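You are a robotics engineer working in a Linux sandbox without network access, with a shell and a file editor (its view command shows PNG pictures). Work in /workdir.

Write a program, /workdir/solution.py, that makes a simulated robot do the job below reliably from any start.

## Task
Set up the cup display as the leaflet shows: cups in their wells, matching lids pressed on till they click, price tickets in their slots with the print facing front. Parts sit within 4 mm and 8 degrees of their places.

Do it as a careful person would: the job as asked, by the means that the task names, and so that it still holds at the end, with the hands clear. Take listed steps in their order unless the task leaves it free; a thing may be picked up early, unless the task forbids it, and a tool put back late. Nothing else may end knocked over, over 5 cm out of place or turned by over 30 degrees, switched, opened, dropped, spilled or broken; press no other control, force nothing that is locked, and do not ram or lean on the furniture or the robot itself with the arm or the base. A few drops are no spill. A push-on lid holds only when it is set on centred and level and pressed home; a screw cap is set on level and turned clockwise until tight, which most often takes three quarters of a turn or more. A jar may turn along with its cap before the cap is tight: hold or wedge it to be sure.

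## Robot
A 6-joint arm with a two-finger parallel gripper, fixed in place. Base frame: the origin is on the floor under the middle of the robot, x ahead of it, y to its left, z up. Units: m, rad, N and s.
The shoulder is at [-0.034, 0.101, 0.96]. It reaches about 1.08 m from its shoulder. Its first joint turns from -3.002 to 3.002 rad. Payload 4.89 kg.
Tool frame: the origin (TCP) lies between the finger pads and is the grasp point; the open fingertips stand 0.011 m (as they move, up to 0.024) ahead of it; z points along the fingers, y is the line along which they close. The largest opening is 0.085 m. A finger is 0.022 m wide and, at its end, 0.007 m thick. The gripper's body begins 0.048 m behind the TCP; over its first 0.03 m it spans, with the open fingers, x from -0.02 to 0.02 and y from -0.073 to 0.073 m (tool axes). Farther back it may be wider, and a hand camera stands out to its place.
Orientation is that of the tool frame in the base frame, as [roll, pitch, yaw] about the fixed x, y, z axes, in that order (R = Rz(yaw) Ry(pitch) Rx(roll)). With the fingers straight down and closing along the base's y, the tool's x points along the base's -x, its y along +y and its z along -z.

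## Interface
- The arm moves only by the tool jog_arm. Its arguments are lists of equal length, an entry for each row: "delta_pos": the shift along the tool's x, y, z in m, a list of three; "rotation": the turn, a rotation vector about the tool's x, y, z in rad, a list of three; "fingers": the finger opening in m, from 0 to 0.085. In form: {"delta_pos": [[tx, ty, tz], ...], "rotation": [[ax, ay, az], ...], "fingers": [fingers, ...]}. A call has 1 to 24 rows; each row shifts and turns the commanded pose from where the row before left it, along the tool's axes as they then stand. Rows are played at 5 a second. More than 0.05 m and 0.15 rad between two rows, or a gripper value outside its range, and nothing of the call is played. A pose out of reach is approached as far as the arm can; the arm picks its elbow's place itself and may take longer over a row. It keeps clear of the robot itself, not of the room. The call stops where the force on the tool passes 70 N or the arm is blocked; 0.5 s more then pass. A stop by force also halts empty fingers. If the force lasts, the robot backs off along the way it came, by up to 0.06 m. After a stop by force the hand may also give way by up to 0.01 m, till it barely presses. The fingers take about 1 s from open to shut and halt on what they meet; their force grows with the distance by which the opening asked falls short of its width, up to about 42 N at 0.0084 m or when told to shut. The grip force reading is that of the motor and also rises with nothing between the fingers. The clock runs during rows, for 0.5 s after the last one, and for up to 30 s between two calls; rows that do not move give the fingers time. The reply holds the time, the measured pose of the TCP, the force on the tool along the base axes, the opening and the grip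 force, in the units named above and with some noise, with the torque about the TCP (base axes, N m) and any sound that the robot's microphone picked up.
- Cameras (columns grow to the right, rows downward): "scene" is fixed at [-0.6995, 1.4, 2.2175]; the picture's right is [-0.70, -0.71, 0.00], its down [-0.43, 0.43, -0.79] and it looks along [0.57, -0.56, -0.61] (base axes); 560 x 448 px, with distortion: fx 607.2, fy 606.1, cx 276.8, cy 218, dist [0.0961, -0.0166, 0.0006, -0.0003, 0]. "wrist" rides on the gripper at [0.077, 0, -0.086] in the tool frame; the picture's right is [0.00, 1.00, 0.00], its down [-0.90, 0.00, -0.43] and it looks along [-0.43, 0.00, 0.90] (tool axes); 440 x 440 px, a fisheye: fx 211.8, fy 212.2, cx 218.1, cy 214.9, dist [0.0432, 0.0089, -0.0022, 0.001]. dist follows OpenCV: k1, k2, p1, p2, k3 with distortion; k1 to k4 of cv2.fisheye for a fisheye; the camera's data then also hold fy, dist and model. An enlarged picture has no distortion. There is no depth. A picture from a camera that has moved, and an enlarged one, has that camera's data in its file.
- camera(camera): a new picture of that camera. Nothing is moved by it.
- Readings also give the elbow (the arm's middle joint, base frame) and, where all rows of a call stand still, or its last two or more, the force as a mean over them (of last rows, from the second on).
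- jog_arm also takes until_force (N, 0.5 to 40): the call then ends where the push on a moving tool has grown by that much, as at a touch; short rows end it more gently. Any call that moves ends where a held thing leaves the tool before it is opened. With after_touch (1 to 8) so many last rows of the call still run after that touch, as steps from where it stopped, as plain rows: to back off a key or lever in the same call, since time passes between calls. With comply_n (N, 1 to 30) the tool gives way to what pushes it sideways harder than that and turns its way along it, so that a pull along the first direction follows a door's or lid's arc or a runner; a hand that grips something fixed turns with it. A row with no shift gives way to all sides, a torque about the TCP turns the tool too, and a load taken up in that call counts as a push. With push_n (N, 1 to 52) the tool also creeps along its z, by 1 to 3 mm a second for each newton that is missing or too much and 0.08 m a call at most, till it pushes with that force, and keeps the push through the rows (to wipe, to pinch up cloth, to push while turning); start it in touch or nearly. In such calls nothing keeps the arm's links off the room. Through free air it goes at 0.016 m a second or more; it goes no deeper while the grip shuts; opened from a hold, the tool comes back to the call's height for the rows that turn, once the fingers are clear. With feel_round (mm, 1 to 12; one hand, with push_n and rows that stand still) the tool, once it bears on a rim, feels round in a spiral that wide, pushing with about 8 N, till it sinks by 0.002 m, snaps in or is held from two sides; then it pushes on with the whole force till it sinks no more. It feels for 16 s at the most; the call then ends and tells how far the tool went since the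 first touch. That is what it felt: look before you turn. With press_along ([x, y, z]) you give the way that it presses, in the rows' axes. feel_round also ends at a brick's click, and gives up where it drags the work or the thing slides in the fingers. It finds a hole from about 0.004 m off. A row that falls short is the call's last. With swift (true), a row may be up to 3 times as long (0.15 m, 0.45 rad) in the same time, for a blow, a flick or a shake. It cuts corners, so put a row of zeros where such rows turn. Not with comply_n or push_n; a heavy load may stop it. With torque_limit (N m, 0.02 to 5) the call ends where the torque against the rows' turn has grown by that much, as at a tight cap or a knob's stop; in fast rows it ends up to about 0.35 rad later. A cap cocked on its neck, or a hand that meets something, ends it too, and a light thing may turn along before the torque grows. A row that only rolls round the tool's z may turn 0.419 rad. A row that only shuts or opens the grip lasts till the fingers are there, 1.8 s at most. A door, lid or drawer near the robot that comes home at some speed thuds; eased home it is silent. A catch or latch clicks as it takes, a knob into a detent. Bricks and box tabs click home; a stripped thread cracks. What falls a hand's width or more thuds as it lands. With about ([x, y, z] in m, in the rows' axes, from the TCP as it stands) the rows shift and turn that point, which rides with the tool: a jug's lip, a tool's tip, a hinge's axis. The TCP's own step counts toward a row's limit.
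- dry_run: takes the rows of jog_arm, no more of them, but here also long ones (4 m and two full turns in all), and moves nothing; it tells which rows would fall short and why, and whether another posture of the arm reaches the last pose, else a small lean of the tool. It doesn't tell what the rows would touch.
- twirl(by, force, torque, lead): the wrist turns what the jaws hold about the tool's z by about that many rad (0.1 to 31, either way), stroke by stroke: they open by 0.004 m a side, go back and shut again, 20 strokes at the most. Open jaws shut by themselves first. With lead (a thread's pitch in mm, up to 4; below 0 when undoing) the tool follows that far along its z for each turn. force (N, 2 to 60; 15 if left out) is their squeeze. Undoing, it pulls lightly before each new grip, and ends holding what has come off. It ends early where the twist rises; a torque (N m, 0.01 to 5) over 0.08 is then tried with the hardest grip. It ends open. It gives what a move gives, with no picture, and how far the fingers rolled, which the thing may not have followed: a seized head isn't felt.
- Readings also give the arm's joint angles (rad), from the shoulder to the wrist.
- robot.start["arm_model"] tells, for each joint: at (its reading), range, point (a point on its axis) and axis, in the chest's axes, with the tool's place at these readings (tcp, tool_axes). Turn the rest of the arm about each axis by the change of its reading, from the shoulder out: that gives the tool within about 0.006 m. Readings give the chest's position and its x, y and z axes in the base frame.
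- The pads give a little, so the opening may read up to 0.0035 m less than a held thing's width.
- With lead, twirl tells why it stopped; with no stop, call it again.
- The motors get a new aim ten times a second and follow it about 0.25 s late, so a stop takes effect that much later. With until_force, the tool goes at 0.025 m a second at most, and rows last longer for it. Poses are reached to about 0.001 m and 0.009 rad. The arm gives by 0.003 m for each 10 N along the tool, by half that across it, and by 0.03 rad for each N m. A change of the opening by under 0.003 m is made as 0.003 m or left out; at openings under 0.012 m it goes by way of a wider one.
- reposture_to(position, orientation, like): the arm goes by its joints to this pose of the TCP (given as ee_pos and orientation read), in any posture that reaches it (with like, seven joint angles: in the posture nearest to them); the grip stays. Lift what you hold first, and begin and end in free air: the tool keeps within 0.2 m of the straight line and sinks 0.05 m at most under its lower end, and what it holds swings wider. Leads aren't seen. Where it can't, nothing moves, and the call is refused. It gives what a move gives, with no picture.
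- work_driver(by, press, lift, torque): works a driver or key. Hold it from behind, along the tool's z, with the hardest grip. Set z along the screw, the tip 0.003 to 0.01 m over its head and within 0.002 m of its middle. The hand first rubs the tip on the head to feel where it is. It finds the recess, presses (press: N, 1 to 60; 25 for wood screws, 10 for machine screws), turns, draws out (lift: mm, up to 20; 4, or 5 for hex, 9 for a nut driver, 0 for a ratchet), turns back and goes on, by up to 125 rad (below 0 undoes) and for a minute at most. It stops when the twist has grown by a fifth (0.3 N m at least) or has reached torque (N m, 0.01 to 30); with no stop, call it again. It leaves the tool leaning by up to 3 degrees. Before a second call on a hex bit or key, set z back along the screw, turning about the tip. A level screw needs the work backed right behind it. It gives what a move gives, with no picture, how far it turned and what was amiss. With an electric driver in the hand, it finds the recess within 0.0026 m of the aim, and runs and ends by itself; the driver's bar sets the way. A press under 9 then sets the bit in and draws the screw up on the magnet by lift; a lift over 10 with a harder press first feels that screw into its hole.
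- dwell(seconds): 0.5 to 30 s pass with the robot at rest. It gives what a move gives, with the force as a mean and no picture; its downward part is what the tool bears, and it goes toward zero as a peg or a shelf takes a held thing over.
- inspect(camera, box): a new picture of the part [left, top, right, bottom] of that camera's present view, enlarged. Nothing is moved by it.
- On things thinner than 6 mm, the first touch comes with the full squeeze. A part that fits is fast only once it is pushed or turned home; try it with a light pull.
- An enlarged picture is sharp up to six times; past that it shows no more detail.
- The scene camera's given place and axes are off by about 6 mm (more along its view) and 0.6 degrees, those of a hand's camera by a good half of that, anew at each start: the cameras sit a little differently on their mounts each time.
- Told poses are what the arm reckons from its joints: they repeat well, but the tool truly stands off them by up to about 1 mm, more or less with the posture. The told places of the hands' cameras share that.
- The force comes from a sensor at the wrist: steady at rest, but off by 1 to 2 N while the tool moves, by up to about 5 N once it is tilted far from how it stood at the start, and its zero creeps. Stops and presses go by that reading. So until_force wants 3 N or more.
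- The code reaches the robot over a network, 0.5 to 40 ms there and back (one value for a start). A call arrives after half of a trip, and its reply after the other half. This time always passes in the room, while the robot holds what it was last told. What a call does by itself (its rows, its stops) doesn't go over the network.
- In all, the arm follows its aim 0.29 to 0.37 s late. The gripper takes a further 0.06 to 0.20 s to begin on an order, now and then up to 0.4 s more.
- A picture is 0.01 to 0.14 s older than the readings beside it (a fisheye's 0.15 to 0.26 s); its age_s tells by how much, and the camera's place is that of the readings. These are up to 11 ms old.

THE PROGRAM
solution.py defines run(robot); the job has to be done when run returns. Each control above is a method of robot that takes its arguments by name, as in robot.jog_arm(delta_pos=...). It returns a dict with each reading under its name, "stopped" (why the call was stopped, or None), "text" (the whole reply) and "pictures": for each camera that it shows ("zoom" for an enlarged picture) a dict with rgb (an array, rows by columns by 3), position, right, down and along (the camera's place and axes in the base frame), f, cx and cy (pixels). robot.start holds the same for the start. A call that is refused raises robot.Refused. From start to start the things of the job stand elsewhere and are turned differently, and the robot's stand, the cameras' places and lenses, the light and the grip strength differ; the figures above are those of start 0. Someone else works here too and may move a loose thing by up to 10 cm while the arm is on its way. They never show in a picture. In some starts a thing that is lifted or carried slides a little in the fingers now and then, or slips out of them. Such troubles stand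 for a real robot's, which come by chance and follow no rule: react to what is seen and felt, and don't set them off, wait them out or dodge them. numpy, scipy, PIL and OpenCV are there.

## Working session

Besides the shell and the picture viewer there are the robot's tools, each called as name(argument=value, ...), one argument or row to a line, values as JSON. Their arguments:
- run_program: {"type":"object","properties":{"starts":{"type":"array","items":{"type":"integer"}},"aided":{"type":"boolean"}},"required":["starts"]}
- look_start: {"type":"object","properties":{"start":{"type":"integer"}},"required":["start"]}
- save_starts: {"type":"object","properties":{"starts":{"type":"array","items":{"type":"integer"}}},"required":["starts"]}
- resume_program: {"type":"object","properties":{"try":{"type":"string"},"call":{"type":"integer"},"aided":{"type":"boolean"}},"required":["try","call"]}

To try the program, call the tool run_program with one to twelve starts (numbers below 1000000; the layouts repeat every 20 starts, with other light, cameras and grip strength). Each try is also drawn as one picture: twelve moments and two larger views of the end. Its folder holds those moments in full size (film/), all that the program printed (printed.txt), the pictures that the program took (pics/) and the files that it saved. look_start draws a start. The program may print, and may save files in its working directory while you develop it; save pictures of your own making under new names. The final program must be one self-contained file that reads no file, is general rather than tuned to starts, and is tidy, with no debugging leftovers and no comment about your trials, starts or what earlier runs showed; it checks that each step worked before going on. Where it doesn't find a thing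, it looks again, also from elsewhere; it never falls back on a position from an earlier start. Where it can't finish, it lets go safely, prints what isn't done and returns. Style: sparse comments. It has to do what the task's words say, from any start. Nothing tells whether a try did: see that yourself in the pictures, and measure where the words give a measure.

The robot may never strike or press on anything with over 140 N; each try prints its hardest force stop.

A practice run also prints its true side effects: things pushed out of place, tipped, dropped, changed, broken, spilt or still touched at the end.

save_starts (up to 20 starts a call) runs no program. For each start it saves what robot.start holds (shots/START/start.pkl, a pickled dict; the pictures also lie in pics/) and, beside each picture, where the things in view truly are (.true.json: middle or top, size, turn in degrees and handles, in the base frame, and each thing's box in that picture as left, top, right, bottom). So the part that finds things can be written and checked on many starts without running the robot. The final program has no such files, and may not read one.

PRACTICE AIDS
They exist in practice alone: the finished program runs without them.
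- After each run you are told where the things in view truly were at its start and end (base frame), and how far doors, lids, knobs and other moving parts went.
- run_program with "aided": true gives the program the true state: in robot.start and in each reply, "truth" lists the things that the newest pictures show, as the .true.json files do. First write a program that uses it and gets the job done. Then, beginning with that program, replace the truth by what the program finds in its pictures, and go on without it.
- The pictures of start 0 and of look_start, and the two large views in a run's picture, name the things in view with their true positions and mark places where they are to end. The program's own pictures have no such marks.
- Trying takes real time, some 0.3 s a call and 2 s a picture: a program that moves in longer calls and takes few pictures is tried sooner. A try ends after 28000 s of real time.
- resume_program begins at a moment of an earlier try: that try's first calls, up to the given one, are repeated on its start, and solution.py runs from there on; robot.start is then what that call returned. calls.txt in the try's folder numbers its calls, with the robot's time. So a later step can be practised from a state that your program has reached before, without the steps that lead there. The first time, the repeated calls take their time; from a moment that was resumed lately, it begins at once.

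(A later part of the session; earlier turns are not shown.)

```bash
cd /workdir && ls && wc -l src/* && cat build.sh && cat src/a_head.py src/b_vision.py
```

```text
an1.py
an2.py
an3.py
an4.py
build.sh
dev.py
e1.py
ed.py
exp.sh
exp_base.py
lib0.py
lib1.py
mont.py
old
pics
pv.py
rec.py
runs
shots
solution.py
src
start0
t1.py
t10.py
t11.py
t2.py
t3.py
t4.py
t5.py
t6.py
t7.py
t8.py
t9.py
tmp
  180 src/a_head.py
  420 src/b_vision.py
  131 src/c_arm.py
  283 src/d_table.py
  251 src/e_scout.py
  264 src/f_job.py
   61 src/z_debug.py
 1590 total
#!/bin/bash
cd /workdir
if [ "$1" = final ]; then cat src/[a-y]_*.py > solution.py; else cat src/[a-z]_*.py > solution.py; fi
python3 -c "import solution"
"""Sets up the cup display: cups into their wells, lids onto the cups, price tickets into their slots."""
from collections import Counter
from contextlib import suppress
from dataclasses import dataclass, replace
from functools import lru_cache
from itertools import product

import cv2
import numpy as np
from scipy.ndimage import gaussian_filter1d
from scipy.optimize import least_squares
from scipy.spatial.transform import Rotation

# The leaflet's order, from left to right as seen from the front.
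COLOURS = ("yellow", "red", "green", "orange", "blue", "purple")
HUES, WOOD_HUE = (48, 4, 125, 26, 220, 268), 36
LEAST_SATURATION = (0.60, 0.45, 0.28, 0.62, 0.40, 0.26)
LEAST_SUPPORT = {"cup": 0.5, "lid": 0.65, "ticket": 0.55}

CUP_HEIGHT = (0.0345, 0.0390, 0.0442, 0.0505, 0.0550, 0.0600)
CUP_RADIUS = (0.0185, 0.0200, 0.0220, 0.0240, 0.0255, 0.0270)
FOOT_SHARE, RIM_TUBE, RIM_WIDTH = 0.75, 0.001, 0.0012
LID_OVERHANG, LID_HEIGHT, LID_ABOVE_RIM = 0.0028, 0.009, 0.003
TICKET = np.array([0.002, 0.044, 0.036])
RACK_TOP, RACK_FLOOR, RACK_HALF_WIDTH = 0.012, 0.002, 0.013

# Stand frame: origin on the board under the middle of the wells, x to the back, y to the left.
WELL_RADIUS = (0.0163, 0.0175, 0.0190, 0.0204, 0.0215, 0.0225)
PITCH, HALF_LENGTH = 0.06782, 0.2144
FRONT, SLOT_X, STEP_X, BACK = -0.0859, -0.0700, -0.0359, 0.0359
LOWER_TIER, UPPER_TIER = 0.015, 0.034
WELL_DEPTH, SLOT_DEPTH, SLOT_HALF_LENGTH = 0.012, 0.010, 0.0229
WORK_HALF_WIDTH = 0.54
USUAL_BOARD_HEIGHT = 0.732

UP = np.array([0.0, 0.0, 1.0])
FINGERS_DOWN = np.diag([-1.0, 1.0, -1.0])
WIDE_OPEN, PAD_HALF_WIDTH = 0.085, 0.011
LEANS = (0, 0.1, 0.2, 0.3, 0.45, 0.6, 0.75, -0.1, -0.2, -0.3, -0.45, -0.6, -0.75, -0.9, -1.0, -1.1)


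class Trouble(Exception):
    """A step did not work."""


def turn(vector):
    return Rotation.from_rotvec(vector).as_matrix()


def turn_vector(matrix):
    return Rotation.from_matrix(matrix).as_rotvec()


def unit(v):
    return v / (np.linalg.norm(v, axis=-1, keepdims=True) + 1e-12)


def wrap(angle):
    return (angle + np.pi) % (2 * np.pi) - np.pi


def ring(radius, z, count=48):
    a = np.linspace(0, 2 * np.pi, count, endpoint=False)
    return np.stack([radius * np.cos(a), radius * np.sin(a), np.full(count, z)], 1)


def corners(xs, ys, zs):
    return np.array([[x, y, z] for x in xs for y in ys for z in zs])


def hand_axes(yaw, lean=0.0):
    """Fingers down, turned by yaw, and leaning so that they point away from the camera's side."""
    return turn(UP * yaw) @ turn([0, -lean, 0]) @ FINGERS_DOWN


@dataclass(frozen=True)
class Pose:
    p: np.ndarray
    R: np.ndarray

    def __call__(self, points):
        return np.asarray(points) @ self.R.T + self.p

    def __matmul__(self, other):
        return Pose(self(other.p), self.R @ other.R)

    @property
    def inverse(self):
        return Pose(-self.R.T @ self.p, self.R.T)

    @property
    def yaw(self):
        return np.arctan2(self.R[1, 0], self.R[0, 0])

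    @property
    def tilt(self):
        return np.arccos(np.clip(self.R[2, 2], -1, 1))

    def shifted(self, shift):
        return Pose(self.p + shift, self.R)

    def nudged(self, twist):
        return Pose(self.p + twist[:3], turn(twist[3:]) @ self.R)

    def twist_to(self, other):
        return np.r_[other.p - self.p, turn_vector(other.R @ self.R.T)]


def upright(p, yaw=0.0):
    return Pose(np.array(p, float), turn(UP * yaw))


def tip_reach(opening):
    """How far the fingertips stand ahead of the TCP."""
    return np.sqrt(0.0575 ** 2 - (opening / 2 - 0.0057) ** 2) - 0.0335


def hand_pieces(opening):
    """The hand as convex pieces in the tool frame."""
    tip, y = tip_reach(opening), opening / 2
    swing = 0.8 * (1 - np.clip(opening / WIDE_OPEN, 0, 1)) - 0.12
    knuckle_y, knuckle_z = 0.0376 + 0.0317 * np.cos(swing), -0.0835 + 0.0317 * np.sin(swing)
    profiles = [
        (0.0110, [(y, tip), (y + 0.007, tip), (y + 0.013, tip - 0.005), (y + 0.013, tip - 0.038), (y, tip - 0.038)]),
        (0.0135, [(y + 0.003, tip - 0.038), (y + 0.013, tip - 0.036), (y + 0.031, tip - 0.047),
                  (knuckle_y, knuckle_z), (knuckle_y - 0.014, knuckle_z - 0.006), (y + 0.003, tip - 0.05)]),
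        (0.0195, [(y + 0.002, tip - 0.042), (y + 0.012, tip - 0.040), (0.019, -0.078), (0.007, -0.078)])]
    pieces = [np.array([[x, side * py, pz] for x in (-half, half) for py, pz in profile])
              for half, profile in profiles for side in (-1, 1)]
    return pieces + [np.vstack([corners((-0.014, 0.014), (-0.03, 0.03), (-0.048,)), ring(0.038, -0.08, 12)])]


@lru_cache(maxsize=None)
def hand_cloud(millimetres):
    """Points all over the hand at this opening, its camera and the wrist, in the tool frame."""
    pieces = hand_pieces(millimetres / 1000) + [corners((0.058, 0.102), (-0.02, 0.02), (-0.074, -0.1))]
    points = [(piece[:, None] + piece[None]).reshape(-1, 3) / 2 if len(piece) <= 12 else piece for piece in pieces]
    points += [ring(radius, z, 12) for radius, z in ((0.04, -0.11), (0.042, -0.15), (0.045, -0.19), (0.06, -0.24))]
    return np.unique(np.vstack(points).round(4), axis=0)


class Part:
    """A cup, lid or ticket. Its frame is at its middle with z up; a ticket's print faces -x.

    What is below its floor is hidden in a slot or well. Its home is where it was found at first.
    """

    def __init__(self, kind, index):
        self.kind, self.index = kind, index
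        self.name = f"{COLOURS[index]} {kind}"
        self.pose = self.home = self.last_seen = self.in_hand = None
        self.floor = -np.inf
        self.placed = False
        if kind == "cup":
            self.radius, self.height = CUP_RADIUS[index], CUP_HEIGHT[index]
            tube = [(self.radius - RIM_TUBE * (1 - np.cos(a)), self.height / 2 - RIM_TUBE * (1 - np.sin(a)))
                    for a in np.radians([-45, 0, 45, 90])]
            self.points = np.vstack([ring(FOOT_SHARE * self.radius, -self.height / 2)] + [ring(r, z) for r, z in tube])
        elif kind == "lid":
            self.radius, self.height = CUP_RADIUS[index] + LID_OVERHANG, LID_HEIGHT
            self.points = np.vstack([ring(self.radius, -LID_HEIGHT / 2), ring(self.radius, LID_HEIGHT / 2 - 0.001),
                                     ring(self.radius - 0.0005, LID_HEIGHT / 2)])
        else:
            self.radius, self.height = TICKET[1] / 2, TICKET[2]
            self.points = corners(*[(-s / 2, s / 2) for s in TICKET])

    def shape(self, pose):
        """Its points at this pose, as far as they show."""
        return np.maximum(pose(self.points), [-np.inf, -np.inf, self.floor])

    def resting(self, point, axes):
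        """Its pose when it is turned like this and set down on the point."""
        return Pose(point - UP * (self.points @ axes[2]).min(), axes)

    def forget(self):
        if self.pose is not None:
            self.last_seen = self.pose.p
        self.pose, self.placed = None, False


class View:
    """A picture with its camera. The mount is the correction of the camera's told pose."""

    def __init__(self, picture, mount=np.zeros(6), hand=None, opening=WIDE_OPEN, white=np.ones(3)):
        self.picture, self.hand, self.opening, self.white = picture, hand, opening, white
        self.rgb = np.asarray(picture["rgb"])[..., :3].astype(np.float32)
        self.size = np.array(self.rgb.shape[1::-1])
        self.focal = np.array([picture["f"], picture.get("fy", picture["f"])])
        self.centre = np.array([picture["cx"], picture["cy"]]) - 0.5
        axes = Rotation.from_matrix(np.stack([picture[k] for k in ("right", "down", "along")], 1)).as_matrix()
        self.told = Pose(np.array(picture["position"], float), axes)
        self.remount(mount)
        self._labels = self._hand_mask = None

    def remount(self, mount):
        self.camera = self.told @ Pose(mount[:3], turn(mount[3:]))

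    def project(self, points):
        return self.project_local((np.asarray(points) - self.camera.p) @ self.camera.R)

    def project_local(self, q):
        k = self.picture.get("dist")
        if self.picture.get("model") == "fisheye":
            angle = np.arctan2(np.linalg.norm(q[..., :2], axis=-1), q[..., 2])[..., None]
            xy = unit(q[..., :2]) * angle * (1 + sum(c * angle ** (2 * i + 2) for i, c in enumerate(k)))
        else:
            xy = q[..., :2] / np.maximum(q[..., 2:], 1e-3)
            if k is not None:
                r2 = (xy ** 2).sum(-1, keepdims=True)
                xy = xy * (1 + k[0] * r2 + k[1] * r2 ** 2)
        return xy * self.focal + self.centre

    def ray(self, pixels):
        xy = (np.asarray(pixels) - self.centre) / self.focal
        return np.concatenate([xy, np.ones(xy.shape[:-1] + (1,))], -1) @ self.camera.R.T

    def on_level(self, pixels, z):
        ray = self.ray(pixels)
        return self.camera.p + ray * (z - self.camera.p[2]) / np.minimum(ray[..., 2:], -1e-3)

    def scale(self, point):
        """Pixels per metre at this point."""
        return self.focal[0] / max((point - self.camera.p) @ self.camera.R[:, 2], 0.02)

    def inside(self, pixels, border=2):
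        return ((pixels >= border) & (pixels <= self.size - 1 - border)).all(-1)

    def sample(self, image, pixels):
        if not len(pixels):
            return np.zeros(pixels.shape[:-1] + image.shape[2:], image.dtype)
        grid = np.clip(pixels, -1e4, 1e4).astype(np.float32)
        grid = grid[:, None] if grid.ndim == 2 else grid
        values = cv2.remap(image, grid, None, cv2.INTER_LINEAR, borderMode=cv2.BORDER_REPLICATE)
        return values.reshape(pixels.shape[:-1] + image.shape[2:])

    def silhouette(self, *solids, grow=0):
        mask = np.zeros(self.rgb.shape[:2], np.uint8)
        for points in solids:
            pixels = np.clip(self.project(points), -2e4, 2e4)
            cv2.fillConvexPoly(mask, cv2.convexHull(np.round(pixels * 8).astype(np.int32)), 1, shift=3)
        return cv2.dilate(mask, np.ones((2 * grow + 1,) * 2, np.uint8)) if grow else mask

    @property
    def hand_mask(self):
        if self._hand_mask is None:
            pieces = [] if self.hand is None else [self.hand(piece) for piece in hand_pieces(self.opening)]
            self._hand_mask = self.silhouette(*pieces, grow=int(self.focal[0] * 0.005) + 1)
        return self._hand_mask

    @property
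    def labels(self):
        """For each pixel the index of its colour, or -1 for wood, white, grey and black."""
        if self._labels is None:
            balanced = cv2.GaussianBlur(self.rgb, (0, 0), 0.8) / np.float32(255 * self.white)
            hue, saturation, value = cv2.split(cv2.cvtColor(balanced, cv2.COLOR_RGB2HSV))
            saturation = saturation * value / (value + 0.01)

            def distance(shade, low, high):
                angle = np.radians(hue - shade)
                along = saturation * np.cos(angle)
                return np.hypot(saturation * np.sin(angle), along - np.clip(along, low, high))

            distances = [distance(WOOD_HUE, -0.05, 0.56)] + [distance(h, low, 1) for h, low in zip(HUES, LEAST_SATURATION)]
            self._labels = np.where(value > 0.07, np.argmin(distances, 0) - 1, -1)
        return self._labels

    def blobs(self, index, scale, covered):
        """The patches of one colour outside of what is covered, each filled out to its convex hull."""
        mask = ((self.labels == index) & (covered == 0)).astype(np.uint8)
        count, patches = cv2.connectedComponents(cv2.dilate(mask, np.ones((int(scale * 0.002) + 2,) * 2, np.uint8)))
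        areas = np.bincount(patches[mask > 0], minlength=count)
        hulls = [cv2.convexHull(cv2.findNonZero(mask * (patches == i))) for i in np.flatnonzero(areas > 30e-6 * scale ** 2)]
        return [cv2.fillConvexPoly(np.zeros_like(mask), hull, 1) for hull in hulls]

    def edges(self, pixels, normals, reach, channel=None):
        """Offset along each normal, and strength, of the best edge: any change of colour, or a rise in one channel."""
        steps = np.arange(-reach - 2, reach + 2.01, 0.5)
        line = pixels[:, None] + steps[:, None] * normals[:, None]
        across = normals[:, None, ::-1] * [1, -1]
        profile = sum(self.sample(self.rgb, line + k * across) for k in (-1.5, 0, 1.5)) / 3
        slope = 2 * gaussian_filter1d(profile, 1.6, axis=1, order=1)[:, 3:-3]
        if channel is None:
            slope = np.linalg.norm(slope - 0.6 * slope.mean(2, keepdims=True), axis=2)
        else:
            slope = slope[..., channel]
        middle = slope[:, 1:-1]
        peaks = np.where((middle >= slope[:, :-2]) & (middle > slope[:, 2:]), middle, 0)
        steps, rows = steps[4:-4], np.arange(len(pixels))
        best = (peaks / (1 + (steps / reach) ** 2)).argmax(1)
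        a, b, c = (slope[rows, best + i] for i in range(3))
        return steps[best] + 0.25 * np.clip((a - c) / np.minimum(a - 2 * b + c, -1e-6), -1, 1), peaks[rows, best]


def outline(view, part, pose, hidden=None, count=160):
    """Visible points of a part's outline, in its own frame, with their pixels and outward normals."""
    points = part.shape(pose)
    sunk = points[:, 2] <= part.floor
    pixels = view.project(points)
    order = cv2.convexHull(pixels.astype(np.float32), returnPoints=False)[:, 0]
    start, end = order, np.roll(order, -1)
    sides = pixels[end] - pixels[start]
    lengths = np.linalg.norm(sides, axis=1) + 1e-9
    travelled = (np.arange(count) + 0.5) / count * lengths.sum()
    side = np.minimum(np.searchsorted(np.cumsum(lengths), travelled), len(order) - 1)
    share = 1 - (np.cumsum(lengths)[side] - travelled) / lengths[side]
    world = points[start[side]] + share[:, None] * (points[end[side]] - points[start[side]])
    normals = unit(sides[side][:, ::-1] * [1, -1])
    at = view.project(world)
    normals *= np.sign(((at - pixels.mean(0)) * normals).sum(1, keepdims=True))
    seen = view.inside(at, 4) & ~(sunk[start[side]] & sunk[end[side]])
    seen &= view.sample(view.hand_mask if hidden is None else hidden, at) == 0
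    return pose.inverse(world[seen]), at[seen], normals[seen]


def box_edges(view, part, pose, hidden=None):
    """Like outline, for all of a ticket's edges that face the camera."""
    half, eye = TICKET / 2, pose.inverse(view.camera.p)
    points, directions = [], []
    for axis in range(3):
        u, v = (axis + 1) % 3, (axis + 2) % 3
        for a, b in ((-1, -1), (-1, 1), (1, -1), (1, 1)):
            if a * eye[u] > half[u] + 0.004 * (u == 0) or b * eye[v] > half[v] + 0.004 * (v == 0):
                line = np.zeros((12, 3))
                line[:, u], line[:, v] = a * half[u], b * half[v]
                line[:, axis] = np.linspace(-1, 1, 12) * half[axis] * (0.9 if axis else 0.4)
                points.append(line)
                directions.append(np.tile(np.eye(3)[axis], (12, 1)))
    local, directions = np.vstack(points), np.vstack(directions)
    world = pose(local)
    at = view.project(world)
    normals = unit(view.project(pose(local + 1e-4 * directions)) - at)[:, ::-1] * [1, -1]
    seen = view.inside(at, 4) & (world[:, 2] > part.floor)
    seen &= view.sample(view.hand_mask if hidden is None else hidden, at) == 0
    return local[seen], at[seen], normals[seen]


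def mouth(view, part, pose, hidden=None):
    """The near inner edge of a cup's rim, bright against the dark inside; normals point out of the opening."""
    local = ring(part.radius - RIM_WIDTH, part.height / 2 - 0.3 * RIM_TUBE)
    eye = unit(pose.inverse(view.camera.p))
    local = local[(unit(local[:, :2]) @ unit(eye[:2]) > 0.45) & (eye[2] > 0.5)]
    at = view.project(pose(local))
    along = unit(view.project(pose(local + 1e-3 * np.cross(UP, local))) - at)
    normals = along[:, ::-1] * [1, -1]
    normals *= np.sign(((at - view.project(pose(UP * part.height / 2))) * normals).sum(1, keepdims=True))
    seen = view.inside(at, 4) & (view.sample(view.hand_mask if hidden is None else hidden, at) == 0)
    return local[seen], at[seen], normals[seen]


@dataclass
class Fit:
    pose: Pose
    support: float
    shown: float


def fit_outline(part, pose, views, spread, axes=np.eye(3), prior=None, hidden=None, reaches=(6, 4, 2.5, 2, 2)):
    """Lays a part's outline on the edges in the views. Spread: how far it may shift and turn about the axes."""
    prior = prior or pose
    hidden = hidden or [None] * len(views)
    basis = np.kron(np.eye(2), axes.T) / np.array(spread)[:, None]
    support = shown = 0.0
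    for reach in reaches:
        rows, offsets, total = [], [], 0
        for view, mask in zip(views, hidden):
            features = [((box_edges if part.kind == "ticket" else outline)(view, part, pose, mask), None)]
            if part.kind == "cup":
                features.append((mouth(view, part, pose, mask), int(np.argmax(colour_of(part)))))
            for (local, at, normals), channel in features:
                if not len(at):
                    continue
                offset, strength = view.edges(at, normals, reach, channel)
                world = pose(local)
                gradient = np.stack([((view.project(world + 1e-5 * e) - at) * normals).sum(1) for e in np.eye(3)], 1) / 1e-5
                found = strength > 1.8
                rows.append(np.hstack([gradient, np.cross(world - pose.p, gradient)])[found])
                offsets.append(offset[found])
                total += len(at)
        if total < 20 or sum(map(len, offsets)) < 8:
            return Fit(pose, 0.0, 0.0)
        rows, offsets, twist = np.vstack(rows), np.concatenate(offsets), np.zeros(6)
        for width in np.geomspace(reach, reach / 4, 6):
            weights = 0.5 / (1 + ((offsets - rows @ twist) / width) ** 2) ** 2
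            twist = np.linalg.solve((rows.T * weights) @ rows + basis.T @ basis,
                                    (rows.T * weights) @ offsets + basis.T @ basis @ pose.twist_to(prior))
        pose = pose.nudged(twist)
        support, shown = (abs(offsets - rows @ twist) < 1).sum() / total, total / 160 / len(views)
    return Fit(pose, support, shown)


def colour_of(part):
    return cv2.cvtColor(np.float32([[[HUES[part.index], 1, 1]]]), cv2.COLOR_HSV2RGB)[0, 0]


DIRECTIONS = ring(1, 0, 32)[:, :2]


def extent(pixels):
    """How far a set of pixels reaches in each direction."""
    return (pixels @ DIRECTIONS.T).max(-2)


def blob_extent(blob):
    return extent(cv2.convexHull(cv2.findNonZero(blob))[:, 0].astype(float)) + 0.3


def misfit(view, part, poses, reach):
    """For each pose, how badly the part's silhouette matches a blob's extent."""
    points = np.stack([part.shape(pose)[::1 if part.kind == "ticket" else 2] for pose in poses])
    excess = (reach - extent(view.project(points))) / view.scale(poses[0].p) * 1000
    return np.log1p(abs(excess) * np.where(excess > 0, 1.0, 0.5)).mean(1)


def centred_on(view, part, pose, reach):
    """The pose shifted at its height until its silhouette lies on a blob's extent."""
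    for width in (1.0, 0.01, 0.003, 0.002):
        excess = reach - extent(view.project(part.shape(pose)))
        weights = 1 / (1 + (np.minimum(excess, 0) / (width * view.scale(pose.p))) ** 2)
        shift = np.linalg.lstsq(DIRECTIONS * weights[:, None], excess * weights, rcond=None)[0]
        pose = Pose(view.on_level(view.project(pose.p) + shift, pose.p[2]), pose.R)
    return pose


def blob_middle(blob):
    return np.array(cv2.minEnclosingCircle(cv2.findNonZero(blob))[0])


def triangulate(views, pixels):
    """The point nearest to the rays through these pixels, and by how much they miss it."""
    rays = [unit(view.ray(pixel)) for view, pixel in zip(views, pixels)]
    across = np.vstack([np.eye(3) - np.outer(ray, ray) for ray in rays])
    eyes = np.concatenate([a @ view.camera.p for a, view in zip(np.split(across, len(views)), views)])
    point = np.linalg.lstsq(across, eyes, rcond=None)[0]
    return point, np.linalg.norm(across @ point - eyes)


def likely_poses(part, views, blobs, middle, count=6):
    """Distinct poses near the middle in which the part would cast these blobs, whichever way it lies."""
    turns = Rotation.random(4000 if part.kind == "ticket" else 1200, random_state=0).as_matrix()
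    local = part.points[::1 if part.kind == "ticket" else 3]
    reaches = [blob_extent(blob) for blob in blobs]
    slopes = [DIRECTIONS @ (view.project(middle + 1e-3 * np.eye(3)) - view.project(middle)).T * 1e3 for view in views]
    slope = np.vstack([s / view.scale(middle) for s, view in zip(slopes, views)])
    places = np.tile(middle, (len(turns), 1))
    for width in (1.0, 0.004, 0.002, 0.002):
        points = np.maximum(local @ turns.transpose(0, 2, 1) + places[:, None], [-np.inf, -np.inf, part.floor])
        excess = np.hstack([(reach - extent(view.project(points))) / view.scale(middle)
                            for view, reach in zip(views, reaches)])
        weighted = slope.T * (1 / (1 + (np.minimum(excess, 0) / width) ** 2))[:, None]
        places = places + np.linalg.solve(weighted @ slope, weighted @ excess[..., None])[..., 0]
    costs = np.log1p(abs(excess) * np.where(excess > 0, 1000, 500)).mean(1)
    poses = []
    for i in np.argsort(costs)[:150]:
        likeness = [abs(np.diag(pose.R.T @ turns[i])).min() if part.kind == "ticket" else pose.R[:, 2] @ turns[i][:, 2]
                    for pose in poses]
        if len(poses) < count and max(likeness, default=0) < 0.97:
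            poses.append(Pose(places[i], turns[i]))
    return poses


def coloured(view, part, pose, hidden=None):
    """Whether most of the part's outline has the part's colour just inside."""
    _, at, normals = outline(view, part, pose, hidden)
    inset = (0.001 if part.kind == "ticket" else 0.0025) * view.scale(pose.p)
    inside = np.round(at - normals * inset).astype(int).clip(0, view.size - 1)
    return len(at) > 10 and (view.labels[inside[:, 1], inside[:, 0]] == part.index).mean() > 0.5


def levelled(part, pose, level):
    """A pose in which the part all but lies flat, or stands on its foot, is made exactly so."""
    axis = pose.R[:, 0 if part.kind == "ticket" else 2]
    if abs(axis[2]) < np.cos(0.11):
        return pose
    axes = turn(np.cross(axis, UP * np.sign(axis[2]))) @ pose.R
    rest = part.resting(np.r_[pose.p[:2], level], axes)
    return rest if abs(rest.p[2] - pose.p[2]) < 0.003 else Pose(pose.p, axes)


def read_print(part, pose, views, upright_only=False):
    """Of a ticket's four like poses the one that fits its print, whose label is on its upper half."""
    poses = [pose @ Pose(np.zeros(3), np.diag(signs)) for signs in ((1, 1, 1), (1, -1, -1), (-1, -1, 1), (-1, 1, -1))]
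    label = corners([-TICKET[0] / 2], np.linspace(-0.016, 0.016, 15), np.linspace(0.002, 0.007, 4))

    def score(pose):
        shares = [(view.sample((view.labels != part.index).astype(np.uint8), view.project(pose(label))) > 0).mean()
                  for view in views if unit(pose.inverse(view.camera.p))[0] < -0.12]
        return (min(shares) if shares else 0.5) + 0.02 * (pose.R[0, 0] + pose.R[2, 2])

    return max(poses[::2] if upright_only else poses, key=score)


def ticket_shift(view, pose):
    """How far a ticket that is seen edge-on in the fingers stands from this pose, in its own axes; or None."""
    eye = pose.inverse(view.camera.p)
    end = np.sign(eye[1]) * TICKET[1] / 2
    across, heights = np.linspace(-0.005, 0.005, 101), np.arange(0.015, -0.05, -0.0002)
    patch = view.sample(view.rgb, view.project(pose(corners(across, [end], heights))).reshape(len(across), -1, 2))
    tint = np.log(gaussian_filter1d(patch, 1.5, axis=1) + 15)
    tint -= tint.mean(2, keepdims=True)
    tint -= np.median(tint[[0, -1]], axis=(0, 1))
    middle = 10 + np.convolve(np.linalg.norm(tint[:, :120].mean(1), axis=1), np.ones(21), "valid").argmax()
    strip = tint[middle - 4:middle + 5].mean(0)
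    own = np.median(strip[:75], axis=0)
    beyond = np.flatnonzero(strip @ own < 0.45 * own @ own)
    if np.linalg.norm(own) < 0.08 or not len(beyond) or beyond[0] < 20:
        return None
    along = eye[1] + (end - eye[1]) * (eye[2] + TICKET[2] / 2) / (eye[2] - heights[beyond[0]]) - end
    return np.array([across[middle], along, 0])


def row_y(index):
    return (2.5 - index) * PITCH


def stand_edges(eye, wells):
    """Points on the stand's clear edges for a camera at eye, with normals toward their whiter side (stand frame)."""
    groups = [(ring(WELL_RADIUS[i], UPPER_TIER, 36) + [0, row_y(i), 0], ring(1, 0, 36)) for i in wells]
    along = np.linspace(-0.97, 0.97, 70) * HALF_LENGTH
    if eye[0] > FRONT + 0.002:
        groups.append((corners([FRONT], along, [LOWER_TIER]), [1, 0, 0]))
    if eye[0] < BACK - 0.002:
        groups.append((corners([BACK], along, [UPPER_TIER]), [-1, 0, 0]))
    for side in (-1, 1):
        if side * eye[1] < HALF_LENGTH - 0.002:
            groups.append((corners(np.linspace(-0.03, 0.03, 12), [side * HALF_LENGTH], [UPPER_TIER]), [0, -side, 0]))
            groups.append((corners(np.linspace(-0.08, -0.05, 8), [side * HALF_LENGTH], [LOWER_TIER]), [0, -side, 0]))
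        ends = [row_y(i) + side * SLOT_HALF_LENGTH for i in range(6)]
        groups.append((corners([SLOT_X - 0.0004, SLOT_X + 0.0004], ends, [LOWER_TIER]), [0, side, 0]))
    return (np.vstack([points for points, _ in groups]),
            np.vstack([np.broadcast_to(normals, points.shape) for points, normals in groups]))


def match_stand(view, stand, reach, wells, hidden=None):
    """The stand's edge points in view, where the picture has their edges, the normals, and which were found."""
    local, outward = stand_edges(stand.inverse(view.camera.p), wells)
    at = view.project(stand(local))
    normals = unit(view.project(stand(local + 1e-4 * np.cross(UP, outward))) - at)[:, ::-1] * [1, -1]
    normals *= np.sign(((view.project(stand(local + 1e-4 * outward)) - at) * normals).sum(1, keepdims=True))
    seen = view.inside(at, 6) & (view.sample(view.hand_mask if hidden is None else hidden, at) == 0)
    if not seen.any():
        return local[seen], at[seen], normals[seen], np.zeros(0, bool)
    offset, strength = view.edges(at[seen], normals[seen], reach, channel=2)
    return local[seen], at[seen] + offset[:, None] * normals[seen], normals[seen], strength > 2


def fit_stand(views, stand, mount, reaches, calibrate=False, wells=range(6), hidden=None):
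    """The stand's pose, the camera's mount and the share of the stand's edges that the views bear out."""
    spread = np.r_[0.05, 0.05, 0.02, 0.001, 0.001, 0.2, [0.003] * 3, [0.006] * 3]
    hidden = hidden or [None] * len(views)
    x = np.zeros(12 if calibrate else 6)

    def errors(x):
        for view in views if calibrate else ():
            view.remount(mount + x[6:])
        pose = stand.nudged(x[:6])
        return np.concatenate([((view.project(pose(local[found])) - at[found]) * normals[found]).sum(1)
                               for view, (local, at, normals, found) in zip(views, matches)])

    for reach in reaches:
        matches = [match_stand(view, stand.nudged(x[:6]), reach, wells, mask) for view, mask in zip(views, hidden)]
        x = least_squares(lambda x: np.r_[errors(x), 0.3 * x / spread[:len(x)]], x, loss="cauchy", f_scale=reach / 4,
                          x_scale=spread[:len(x)], max_nfev=15).x
    support = (abs(errors(x)) < 0.8).sum() / max(sum(len(match[0]) for match in matches), 60)
    return stand.nudged(x[:6]), mount + x[6:] if calibrate else mount, support


def white_of(views, stand):
    """The colour that the white stand has in these views, with a mean of one."""
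    top = stand(corners((FRONT + 0.005, BACK - 0.005), (-HALF_LENGTH + 0.01, HALF_LENGTH - 0.01), [UPPER_TIER - 0.008]))
    pixels = np.vstack([view.rgb[(view.silhouette(top) > view.hand_mask)] for view in views])
    pixels = pixels[(pixels.max(1) < 245) & (pixels.min(1) > 70)]
    return np.median(pixels / pixels.mean(1, keepdims=True), axis=0) if len(pixels) else np.ones(3)


def find_white_oblong(view, board, wells=range(6)):
    """Finds the stand as a white oblong in a wide picture; gives its pose, or None."""
    cell = 0.002
    grid = np.stack(np.meshgrid(np.arange(0.1, 1.25, cell), np.arange(-0.85, 0.85, cell), [board + 0.026],
                                indexing="ij"), -1)[:, :, 0]
    pixels = view.project(grid)
    _, saturation, value = cv2.split(cv2.cvtColor(view.sample(view.rgb, pixels) / 255, cv2.COLOR_RGB2HSV))
    best, best_support = None, 0.4
    for limit in (0.17, 0.10, 0.24):
        white = ((saturation < limit) & (value > 0.35) & view.inside(pixels)).astype(np.uint8)
        white = cv2.morphologyEx(white, cv2.MORPH_OPEN, np.ones((3, 3), np.uint8))
        for contour in cv2.findContours(white, cv2.RETR_LIST, cv2.CHAIN_APPROX_SIMPLE)[0]:
            box = grid[0, 0, :2] + cv2.boxPoints(cv2.minAreaRect(contour))[:, ::-1] * cell
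            short, long = sorted((box[1] - box[0], box[2] - box[1]), key=np.linalg.norm)
            if not (0.36 < np.linalg.norm(long) < 0.52 and 0.09 < np.linalg.norm(short) < 0.18):
                continue
            for back in (unit(short), -unit(short)):
                guess = upright([*(box.mean(0) - back * (FRONT + BACK) / 2), board], np.arctan2(back[1], back[0]))
                pose, _, support = fit_stand([view], guess, np.zeros(6), (6, 4, 2, 2), wells=wells)
                if support > best_support:
                    best, best_support = pose, support
        if best_support > 0.7:
            break
    return best
```

```bash
cd /workdir && cat src/c_arm.py src/d_table.py
```

```text
def heading_of(R):
    """Splits the hand's axes into a yaw and what is left of the turn from pointing straight down."""
    x, y, z, w = Rotation.from_matrix(R @ FINGERS_DOWN).as_quat()
    yaw = wrap(2 * np.arctan2(z, w))
    return yaw, turn_vector(turn(-UP * yaw) @ R @ FINGERS_DOWN)


def between(a, b, share):
    """A pose on the way from a to b; the wrist never turns through its rear."""
    (yaw_a, lean_a), (yaw_b, lean_b) = heading_of(a.R), heading_of(b.R)
    axes = turn(UP * (yaw_a + share * (yaw_b - yaw_a))) @ turn(lean_a + share * (lean_b - lean_a)) @ FINGERS_DOWN
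    return Pose(a.p + share * (b.p - a.p), axes)


class Arm:
    """Moves to absolute poses. Rows count from the commanded pose, which is estimated from the readings."""

    UNSURE = np.diag([0.002] * 3 + [0.005] * 3) ** 2
    SCATTER = np.diag([0.0003] * 3 + [0.0012] * 3) ** 2

    def __init__(self, robot):
        self.robot, self.reply = robot, robot.start
        self.aim, self.doubt = self.pose, self.UNSURE.copy()
        self.fingers = WIDE_OPEN
        self.sounds = []
        model = robot.start["arm_model"]
        joints = np.array(model["point"]) + robot.start["chest position"]
        across, approach = np.array(model["axis"][1]), np.array(model["axis"][6])
        tcp = np.array(model["tcp"]) + robot.start["chest position"]

        def in_plane(v):
            return np.linalg.norm(v - (v @ across) * across)

        self.shoulder = joints[0]
        self.stretch = in_plane(joints[3] - joints[1]) + in_plane(joints[4] - joints[3])
        self.tool_length = (tcp - joints[5]) @ approach
        wrist = tcp - approach * self.tool_length
        self.wrist_link, self.sidestep = np.linalg.norm(wrist - joints[5]), (wrist - joints[0]) @ across

    @property
    def pose(self):
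        return Pose(np.array(self.reply["ee_pos"]), Rotation.from_euler("xyz", self.reply["orientation"]).as_matrix())

    @property
    def opening(self):
        return self.reply["opening"]

    def call(self, control, **arguments):
        try:
            return getattr(self.robot, control)(**arguments)
        except self.robot.Refused as refusal:
            raise Trouble(f"the robot refused: {refusal}") from refusal

    def reaches(self, pose):
        wrist = pose.p - pose.R[:, 2] * self.tool_length - self.shoulder
        radius = np.linalg.norm(wrist[:2])
        if radius < 0.25:
            return False
        bearing = np.arctan2(wrist[1], wrist[0]) - np.arcsin(self.sidestep / radius)
        across = np.array([-np.sin(bearing), np.cos(bearing), 0])
        forearm_end = wrist - self.wrist_link * unit(np.cross(pose.R[:, 2], across)) - self.sidestep * across
        yaw = heading_of(pose.R)[0]
        return (np.linalg.norm(forearm_end) < self.stretch - 0.012 and abs(yaw - bearing) < 2.75 and abs(yaw) < 2.9
                and abs(pose.R[:, 2] @ across) < 0.92)

    def move(self, *goals, fingers=None, step=0.045, rest=0, free=True, **options):
        """Goes through the goals in straight lines. Gives the reason if the move was stopped."""
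        self.fingers = self.fingers if fingers is None else float(np.clip(fingers, 0, WIDE_OPEN))
        path = [self.aim]
        for goal in goals:
            start = path[-1]
            (yaw_a, lean_a), (yaw_b, lean_b) = heading_of(start.R), heading_of(goal.R)
            angle = abs(yaw_b - yaw_a) + np.linalg.norm(lean_b - lean_a)
            count = int(np.ceil(max(np.linalg.norm(goal.p - start.p) / step, angle / 0.14) - 1e-6))
            path += [start] * (count > 0 and len(path) > 1) + [between(start, goal, (i + 1) / count) for i in range(count)]
        path += [path[-1]] * max(rest, 2 - len(path))
        for first in range(0, len(path) - 1, 24):
            leg = path[first:first + 25]
            rows = [a.inverse @ b for a, b in zip(leg, leg[1:])]
            self.reply = self.call("jog_arm", delta_pos=[row.p.tolist() for row in rows],
                                   rotation=[turn_vector(row.R).tolist() for row in rows],
                                   fingers=[self.fingers] * len(rows), **options)
            if self.reply.get("heard"):
                self.sounds.append(str(self.reply["heard"]))
            if self.reply["stopped"]:
                self._note_stop(leg, "until_force" in options)
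                return self.reply["stopped"]
        self._note_arrival(path[-1], free)
        return None

    def _note_stop(self, leg, expected):
        way = leg[-1].p - leg[0].p
        if expected and np.linalg.norm(way) > 1e-4:
            way = unit(way)
            on_line = leg[0].p + way * ((self.pose.p - leg[0].p) @ way)
            if np.linalg.norm(on_line - self.pose.p) < 0.002 and np.allclose(leg[0].R, leg[-1].R, atol=0.003):
                self.aim = Pose(on_line, leg[-1].R)
                self.doubt[:3, :3] += np.outer(way, way) * 0.002 ** 2
                return
        self.aim, self.doubt = self.pose, self.UNSURE.copy()

    def _note_arrival(self, goal, free):
        carry = np.eye(6)
        carry[:3, 3:] = np.cross(np.eye(3), goal.p - self.aim.p).T
        self.doubt = carry @ self.doubt @ carry.T + self.SCATTER * 0.01
        self.aim = goal
        if free:
            error = goal.twist_to(self.pose)
            if error @ np.linalg.solve(self.doubt + self.SCATTER, error) > 30:
                self.doubt += self.UNSURE
            gain = self.doubt @ np.linalg.inv(self.doubt + self.SCATTER)
            self.aim, self.doubt = goal.nudged(gain @ error), (np.eye(6) - gain) @ self.doubt

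    def centre_over(self, goal, tolerance=0.0005):
        """Corrects the tool's place in free air until it stands over the goal."""
        for _ in range(2):
            error = (goal.p - self.pose.p) * [1, 1, 0]
            if np.linalg.norm(error) < tolerance or self.move(self.aim.shifted(0.8 * error), rest=1):
                break

    def feel(self, shift, force, step=0.002):
        """Moves until it meets this force; says whether it did."""
        return bool(self.move(self.aim.shifted(shift), step=step, until_force=force, free=False))

    def grip(self, opening, rows=3):
        self.move(fingers=opening, rest=rows, free=False)

    def rise(self, height):
        self.move(self.aim.shifted(UP * height), step=0.012, rest=2)


@dataclass
class Block:
    """An obstacle: a rounded oblong standing on the board. A loose one may have been moved since it was seen."""
    pose: Pose
    half: tuple
    radius: float
    top: float
    loose: bool = False

    def distance(self, points):
        local = abs(self.pose.inverse(points)[..., :2]) - self.half
        return np.linalg.norm(np.maximum(local, 0), axis=-1) + np.minimum(local.max(-1), 0) - self.radius


@dataclass
class Grasp:
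    hand: Pose
    in_hand: Pose
    width: float
    by_edges: bool
    touches_down: bool
    cost: float
    goal: Pose = None
    final: bool = False

    @property
    def thin(self):
        return self.width == TICKET[0]

    @property
    def wide(self):
        """The opening on the way down to the part."""
        return self.width + (0.010 if self.by_edges else 0.012 if self.thin else 0.014)

    @property
    def slack(self):
        """The opening that lets the part go."""
        return self.width + (0.0045 if self.thin else 0.008 if self.by_edges else 0.012)

    @property
    def tight(self):
        """The opening asked while holding; a ticket's edges get only a light squeeze."""
        return max(self.width - (0.004 if self.by_edges else 0.008), 0)

    def holds_at(self, opening):
        return self.tight + 0.001 < opening < self.width + (0.0012 if self.thin else 0.004)


class Table:
    """What is known of the things on the table, and where the hand has room among them."""

    def __init__(self, arm):
        self.arm = arm
        self.stand = self.origin = None
        self.cups, self.lids, self.tickets = ([Part(kind, i) for i in range(6)] for kind in ("cup", "lid", "ticket"))
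        self.parts = self.cups + self.lids + self.tickets
        self.clutter = []

    @property
    def board(self):
        return USUAL_BOARD_HEIGHT if self.stand is None else self.stand.p[2]

    @property
    def facing(self):
        """The heading that looks square at the stand from the robot's side."""
        return wrap(2 * self.stand.yaw) / 2

    @property
    def empty_wells(self):
        return [cup.index for cup in self.cups if not cup.placed]

    @property
    def held(self):
        return next((part for part in self.parts if part.in_hand is not None), None)

    def move_stand(self, stand):
        for part in self.parts:
            if part.placed:
                part.pose = stand @ self.stand.inverse @ part.pose
        self.stand = stand
        if not any(part.home for part in self.parts):
            self.origin = upright(stand.p, self.facing)

    def place_of(self, part):
        if part.kind == "ticket":
            return self.stand @ upright([SLOT_X, row_y(part.index), LOWER_TIER - SLOT_DEPTH + part.height / 2])
        cup = self.cups[part.index]
        well = self.stand @ upright([0, row_y(part.index), UPPER_TIER - WELL_DEPTH + cup.height / 2])
        if part.kind == "cup":
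            return well
        rim = (cup.pose or well)(UP * cup.height / 2)
        return Pose(np.r_[rim[:2], well.p[2] + cup.height / 2 + LID_ABOVE_RIM - LID_HEIGHT / 2], self.stand.R)

    def in_place(self, part, pose):
        place = self.place_of(part)
        error = place.twist_to(pose)
        angle = np.linalg.norm(error[3:]) if part.kind == "ticket" else pose.tilt
        return np.linalg.norm(error[:3]) < 0.003 and angle < np.radians(6)

    def fixtures(self):
        """The stand's two tiers, then the rack."""
        tiers = [Block(self.stand @ upright([(a + b) / 2, 0, 0]), ((b - a) / 2, HALF_LENGTH), 0, self.board + top)
                 for a, b, top in ((FRONT, STEP_X, LOWER_TIER), (STEP_X, BACK, UPPER_TIER))]
        return tiers + [Block(upright(ticket.home.p, ticket.home.yaw), (RACK_HALF_WIDTH, 0.042), 0, self.board + RACK_TOP)
                        for ticket in self.tickets if ticket.home]

    def level_at(self, point):
        return max([self.board] + [block.top for block in self.fixtures() if block.distance(point) < -0.003])

    def on_stand(self, point):
        return any(tier.distance(point) < 0 for tier in self.fixtures()[:2])

    def blocks(self, skip=None):
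        if self.stand is None:
            return []
        leaflet = Block(self.origin @ upright([0.3, 0, 0]), (0.15, 0.19), 0, self.board + 0.28)
        blocks = self.fixtures() + [leaflet] + self.clutter
        for part in self.parts:
            if part.pose is None or part is skip or part.in_hand is not None:
                continue
            points = part.pose(part.points)
            if part.kind != "ticket" and abs(part.pose.R[2, 2]) > 0.98:
                blocks.append(Block(upright(part.pose.p), (0, 0), part.radius, points[:, 2].max(), not part.placed))
            else:
                centre, size, angle = cv2.minAreaRect(points[:, :2].astype(np.float32))
                blocks.append(Block(upright([*centre, 0], np.radians(angle)), np.array(size) / 2, 0, points[:, 2].max()))
        return blocks

    def allows(self, hand):
        """Whether the arm reaches this pose, with the hand within the work area and so off the walls."""
        return self.arm.reaches(hand) and abs(self.origin.inverse(hand(hand_cloud(85)))[:, 1]).max() < WORK_HALF_WIDTH

    def room(self, hand, opening, blocks, ground=np.inf):
        """The least sideways room round the hand as it comes down to this pose; -1 where it cannot get there."""
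        cloud = hand_cloud(round(opening * 1000))
        points = hand(cloud)
        if (points[:, 2] < min(self.board, ground) + np.where(cloud[:, 2] < -0.04, 0.008, -0.002)).any():
            return -1
        if not (self.allows(hand) and self.arm.reaches(hand.shifted(UP * 0.06))):
            return -1
        lowest = points[:, 2].min()
        return min([0.05] + [block.distance(points[points[:, 2] < block.top + 0.003]).min() for block in blocks
                             if block.top + 0.003 > lowest and block.distance(hand.p) < 0.3])

    def safe_height(self, start, goal, fingers):
        """How high the TCP has to be for the hand and its load to pass over everything on the way."""
        clouds = [hand_cloud(round(opening * 1000))[::3] for opening in (self.arm.opening, fingers)]
        cloud = np.vstack(clouds + ([self.held.in_hand(self.held.points)] if self.held else []))
        angle = abs(heading_of(goal.R)[0] - heading_of(start.R)[0]) + np.linalg.norm(turn_vector(start.R.T @ goal.R))
        count = 1 + int(np.ceil(np.linalg.norm(goal.p - start.p) / 0.02 + angle / 0.2))
        way = [between(start, goal, share) for share in np.linspace(0, 1, count)]
        points = np.vstack([pose(cloud) - UP * pose.p[2] for pose in way])
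        heights = [self.board - points[:, 2].min()]
        for block in self.blocks():
            near = block.distance(points) < (0.11 if block.loose else 0.02)
            heights.append(block.top - points[near, 2].min(initial=np.inf))
        return max(heights) + 0.013

    def travel(self, goal, fingers=None):
        """Goes up, across above everything near the way, and down to the goal."""
        arm, start = self.arm, self.arm.aim
        fingers = arm.fingers if fingers is None or self.held else fingers
        straight = np.linalg.norm((goal.p - start.p)[:2]) < 0.004 and np.allclose(goal.R, start.R, atol=0.05)
        height = 0 if straight else self.safe_height(start, goal, fingers)
        raised = [pose.shifted(UP * max(height - pose.p[2], 0)) for pose in (start, goal)]
        stop = None
        if fingers != arm.fingers and height > start.p[2] + 0.002:
            stop = arm.move(raised[0], step=0.03)
        stop = stop or arm.move(*raised, goal, fingers=fingers, rest=2, step=0.035 if self.held else 0.045)
        if stop:
            raise Trouble(f"the way was cut short: {stop}")

    def holds(self, part, pose):
        """Where a part can be held: its frame, the closing line, width, point between the pads, depth and cost."""
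        if part.kind != "ticket":
            axis = pose.R[:, 2]
            spots = [(part.height / 2, 0.017, 0), (part.height / 2, 0.011, 1)] if part.kind == "cup" else [(0, 0.0025, 0)]
            for across in ring(1, 0, 36) @ self.stand.R.T:
                if abs(across @ axis) < 0.1:
                    across = unit(across - (across @ axis) * axis)
                    frame = Pose(pose.p, np.stack([across, np.cross(axis, across), axis], 1))
                    yield from ((frame, across, 2 * part.radius, pose(UP * z), depth, cost) for z, depth, cost in spots)
            return
        for sign in (1, -1):
            if pose.R[2, 2] > 0.8:
                for depth, cost in ((0.012, 0), (0.008, 0.4)):
                    yield pose, sign * pose.R[:, 0], TICKET[0], pose(UP * part.height / 2), depth, cost
            for line, along in ((1, 2), (2, 1)):
                for offset in (-0.01, 0, 0.01) if abs(pose.R[2, line]) < 0.4 else ():
                    yield pose, sign * pose.R[:, line], TICKET[line], pose.p + offset * pose.R[:, along], 0.008, 4 + 20 * abs(offset)

    def grasps(self, part, pose):
        bottom = max(pose(part.points)[:, 2].min(), part.floor)
        for frame, across, width, point, depth, cost in self.holds(part, pose):
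            by_edges = part.kind == "ticket" and width > TICKET[0]
            down = unit(across * across[2] - UP)
            for lean in LEANS:
                x, z = np.array([[np.cos(lean), np.sin(lean)], [-np.sin(lean), np.cos(lean)]]) @ [np.cross(across, down), down]
                spare = point[2] - bottom - (0 if by_edges else 0.002) - PAD_HALF_WIDTH * abs(x[2]) - width / 2 * abs(across[2])
                if by_edges and spare < 0:
                    corner = point - UP * (point[2] - bottom - width / 2 * abs(across[2]))
                    tip = corner + x * PAD_HALF_WIDTH * np.sign(x[2]) * (abs(lean) > 0.05)
                elif spare > -0.002:
                    tip = point + z * min(depth, spare / -z[2])
                else:
                    continue
                hand = Pose(tip - z * tip_reach(width), np.stack([x, across, z], 1))
                yield Grasp(hand, hand.inverse @ frame, width, by_edges, by_edges and spare < -z[2] * depth, cost)

    def best_grasp(self, part, goals, heading, least_room):
        """The grasp and goal with room round the hand at both ends that need the least turning and leaning."""
        def effort(hand, wanted):
            yaw, lean = np.arctan2(-hand.R[0, 1], hand.R[1, 1]), np.arccos(np.clip(-hand.R[2, 2], -1, 1))
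            return 0.3 * abs(wrap(yaw - wanted)) + 0.3 * (abs(yaw) > 1.8) + 2 * lean * (1 + lean)

        def strain(hand, opening, blocks, least):
            room = self.room(hand, opening, blocks, bottom)
            return 150 * max(0.01 - room, 0) + 1000 * max(0.002 - room, 0) if room > least else np.inf

        blocks = self.blocks(part)
        bottom = part.pose(part.points)[:, 2].min()
        beside = [block for block in blocks if block.top > bottom + 0.002]
        usual = self.facing - np.pi / 2
        grasps = [replace(grasp, cost=grasp.cost + effort(grasp.hand, usual if heading is None else heading))
                  for grasp in self.grasps(part, part.pose)]
        best, best_cost = None, np.inf
        for grasp in sorted(grasps, key=lambda grasp: grasp.cost):
            if grasp.cost >= best_cost:
                break
            cost = grasp.cost + strain(grasp.hand, grasp.wide, beside, least_room)
            for goal in goals:
                hand = goal @ grasp.in_hand.inverse
                total = cost + effort(hand, usual)
                if total < best_cost:
                    total += strain(hand, grasp.slack, blocks, -0.001)
                    if total < best_cost:
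                        best, best_cost = replace(grasp, goal=goal), total
        return best

    def free_spots(self, part):
        """Places on the board that cups or lids have left, the roomiest and nearest first."""
        blocks = self.blocks(part)
        spots = [np.r_[other.home.p[:2], self.board] for other in self.cups + self.lids if other.home]
        rooms = [min(block.distance(spot) for block in blocks) for spot in spots]
        scores = [min(room, 0.07) - 0.1 * np.linalg.norm(spot[:2]) for room, spot in zip(rooms, spots)]
        return [spots[i] for i in np.argsort(scores)[::-1] if rooms[i] > part.radius + 0.008][:3]

    def stages(self, part):
        """Where a part may be brought next, best first: its place, or a free spot to lie more handily."""
        place = self.place_of(part)
        if part.kind != "ticket":
            yield True, [place, place @ upright(np.zeros(3), np.pi)]
        elif part.pose.R[2, 0] < 0.5:
            yield True, [place]
        blocks = self.blocks(part)
        print_up, toppling, print_down = (turn([0, angle, 0]) for angle in (np.pi / 2, 0.2, -np.pi / 2))
        ways = {"cup": [[np.eye(3)], [turn([0, 1.46, 0])]], "lid": [[np.eye(3)]],
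                "ticket": [[print_up], [toppling, toppling @ turn([np.pi, 0, 0])], [print_down]]}[part.kind]
        for attitudes in ways:
            goals = [part.resting(spot, turn(UP * yaw) @ axes) for spot in self.free_spots(part)
                     for yaw in np.arange(8) * np.pi / 4 for axes in attitudes]
            yield False, [goal for goal in goals if abs(goal.R[2, 2]) > 0.5 or self.can_raise(goal, blocks)]

    def can_raise(self, pose, blocks):
        """Whether a hand that leans far over has room to take a lying part from the side of its top."""
        axes = hand_axes(np.arctan2(pose.R[1, 2], pose.R[0, 2]), -1.0)
        return self.room(Pose(pose.p - axes[:, 2] * 0.035, axes), 0.06, blocks) > 0.015

    def plan(self, part, heading, least_room):
        for final, goals in self.stages(part):
            grasp = self.best_grasp(part, goals, heading, least_room) if goals else None
            if grasp:
                return replace(grasp, final=final)
        raise Trouble("the hand has no room to take it")

    def parking(self, part, opening):
        """A pose in which the held part can be put down, or None."""
        blocks = self.blocks()
        poses = [part.home] if part.kind == "ticket" and part.home else []
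        poses += [part.resting(spot, (self.arm.pose @ part.in_hand).R) for spot in self.free_spots(part)]
        return next((pose for pose in poses if self.room(pose @ part.in_hand.inverse, opening, blocks) > 0), None)
```

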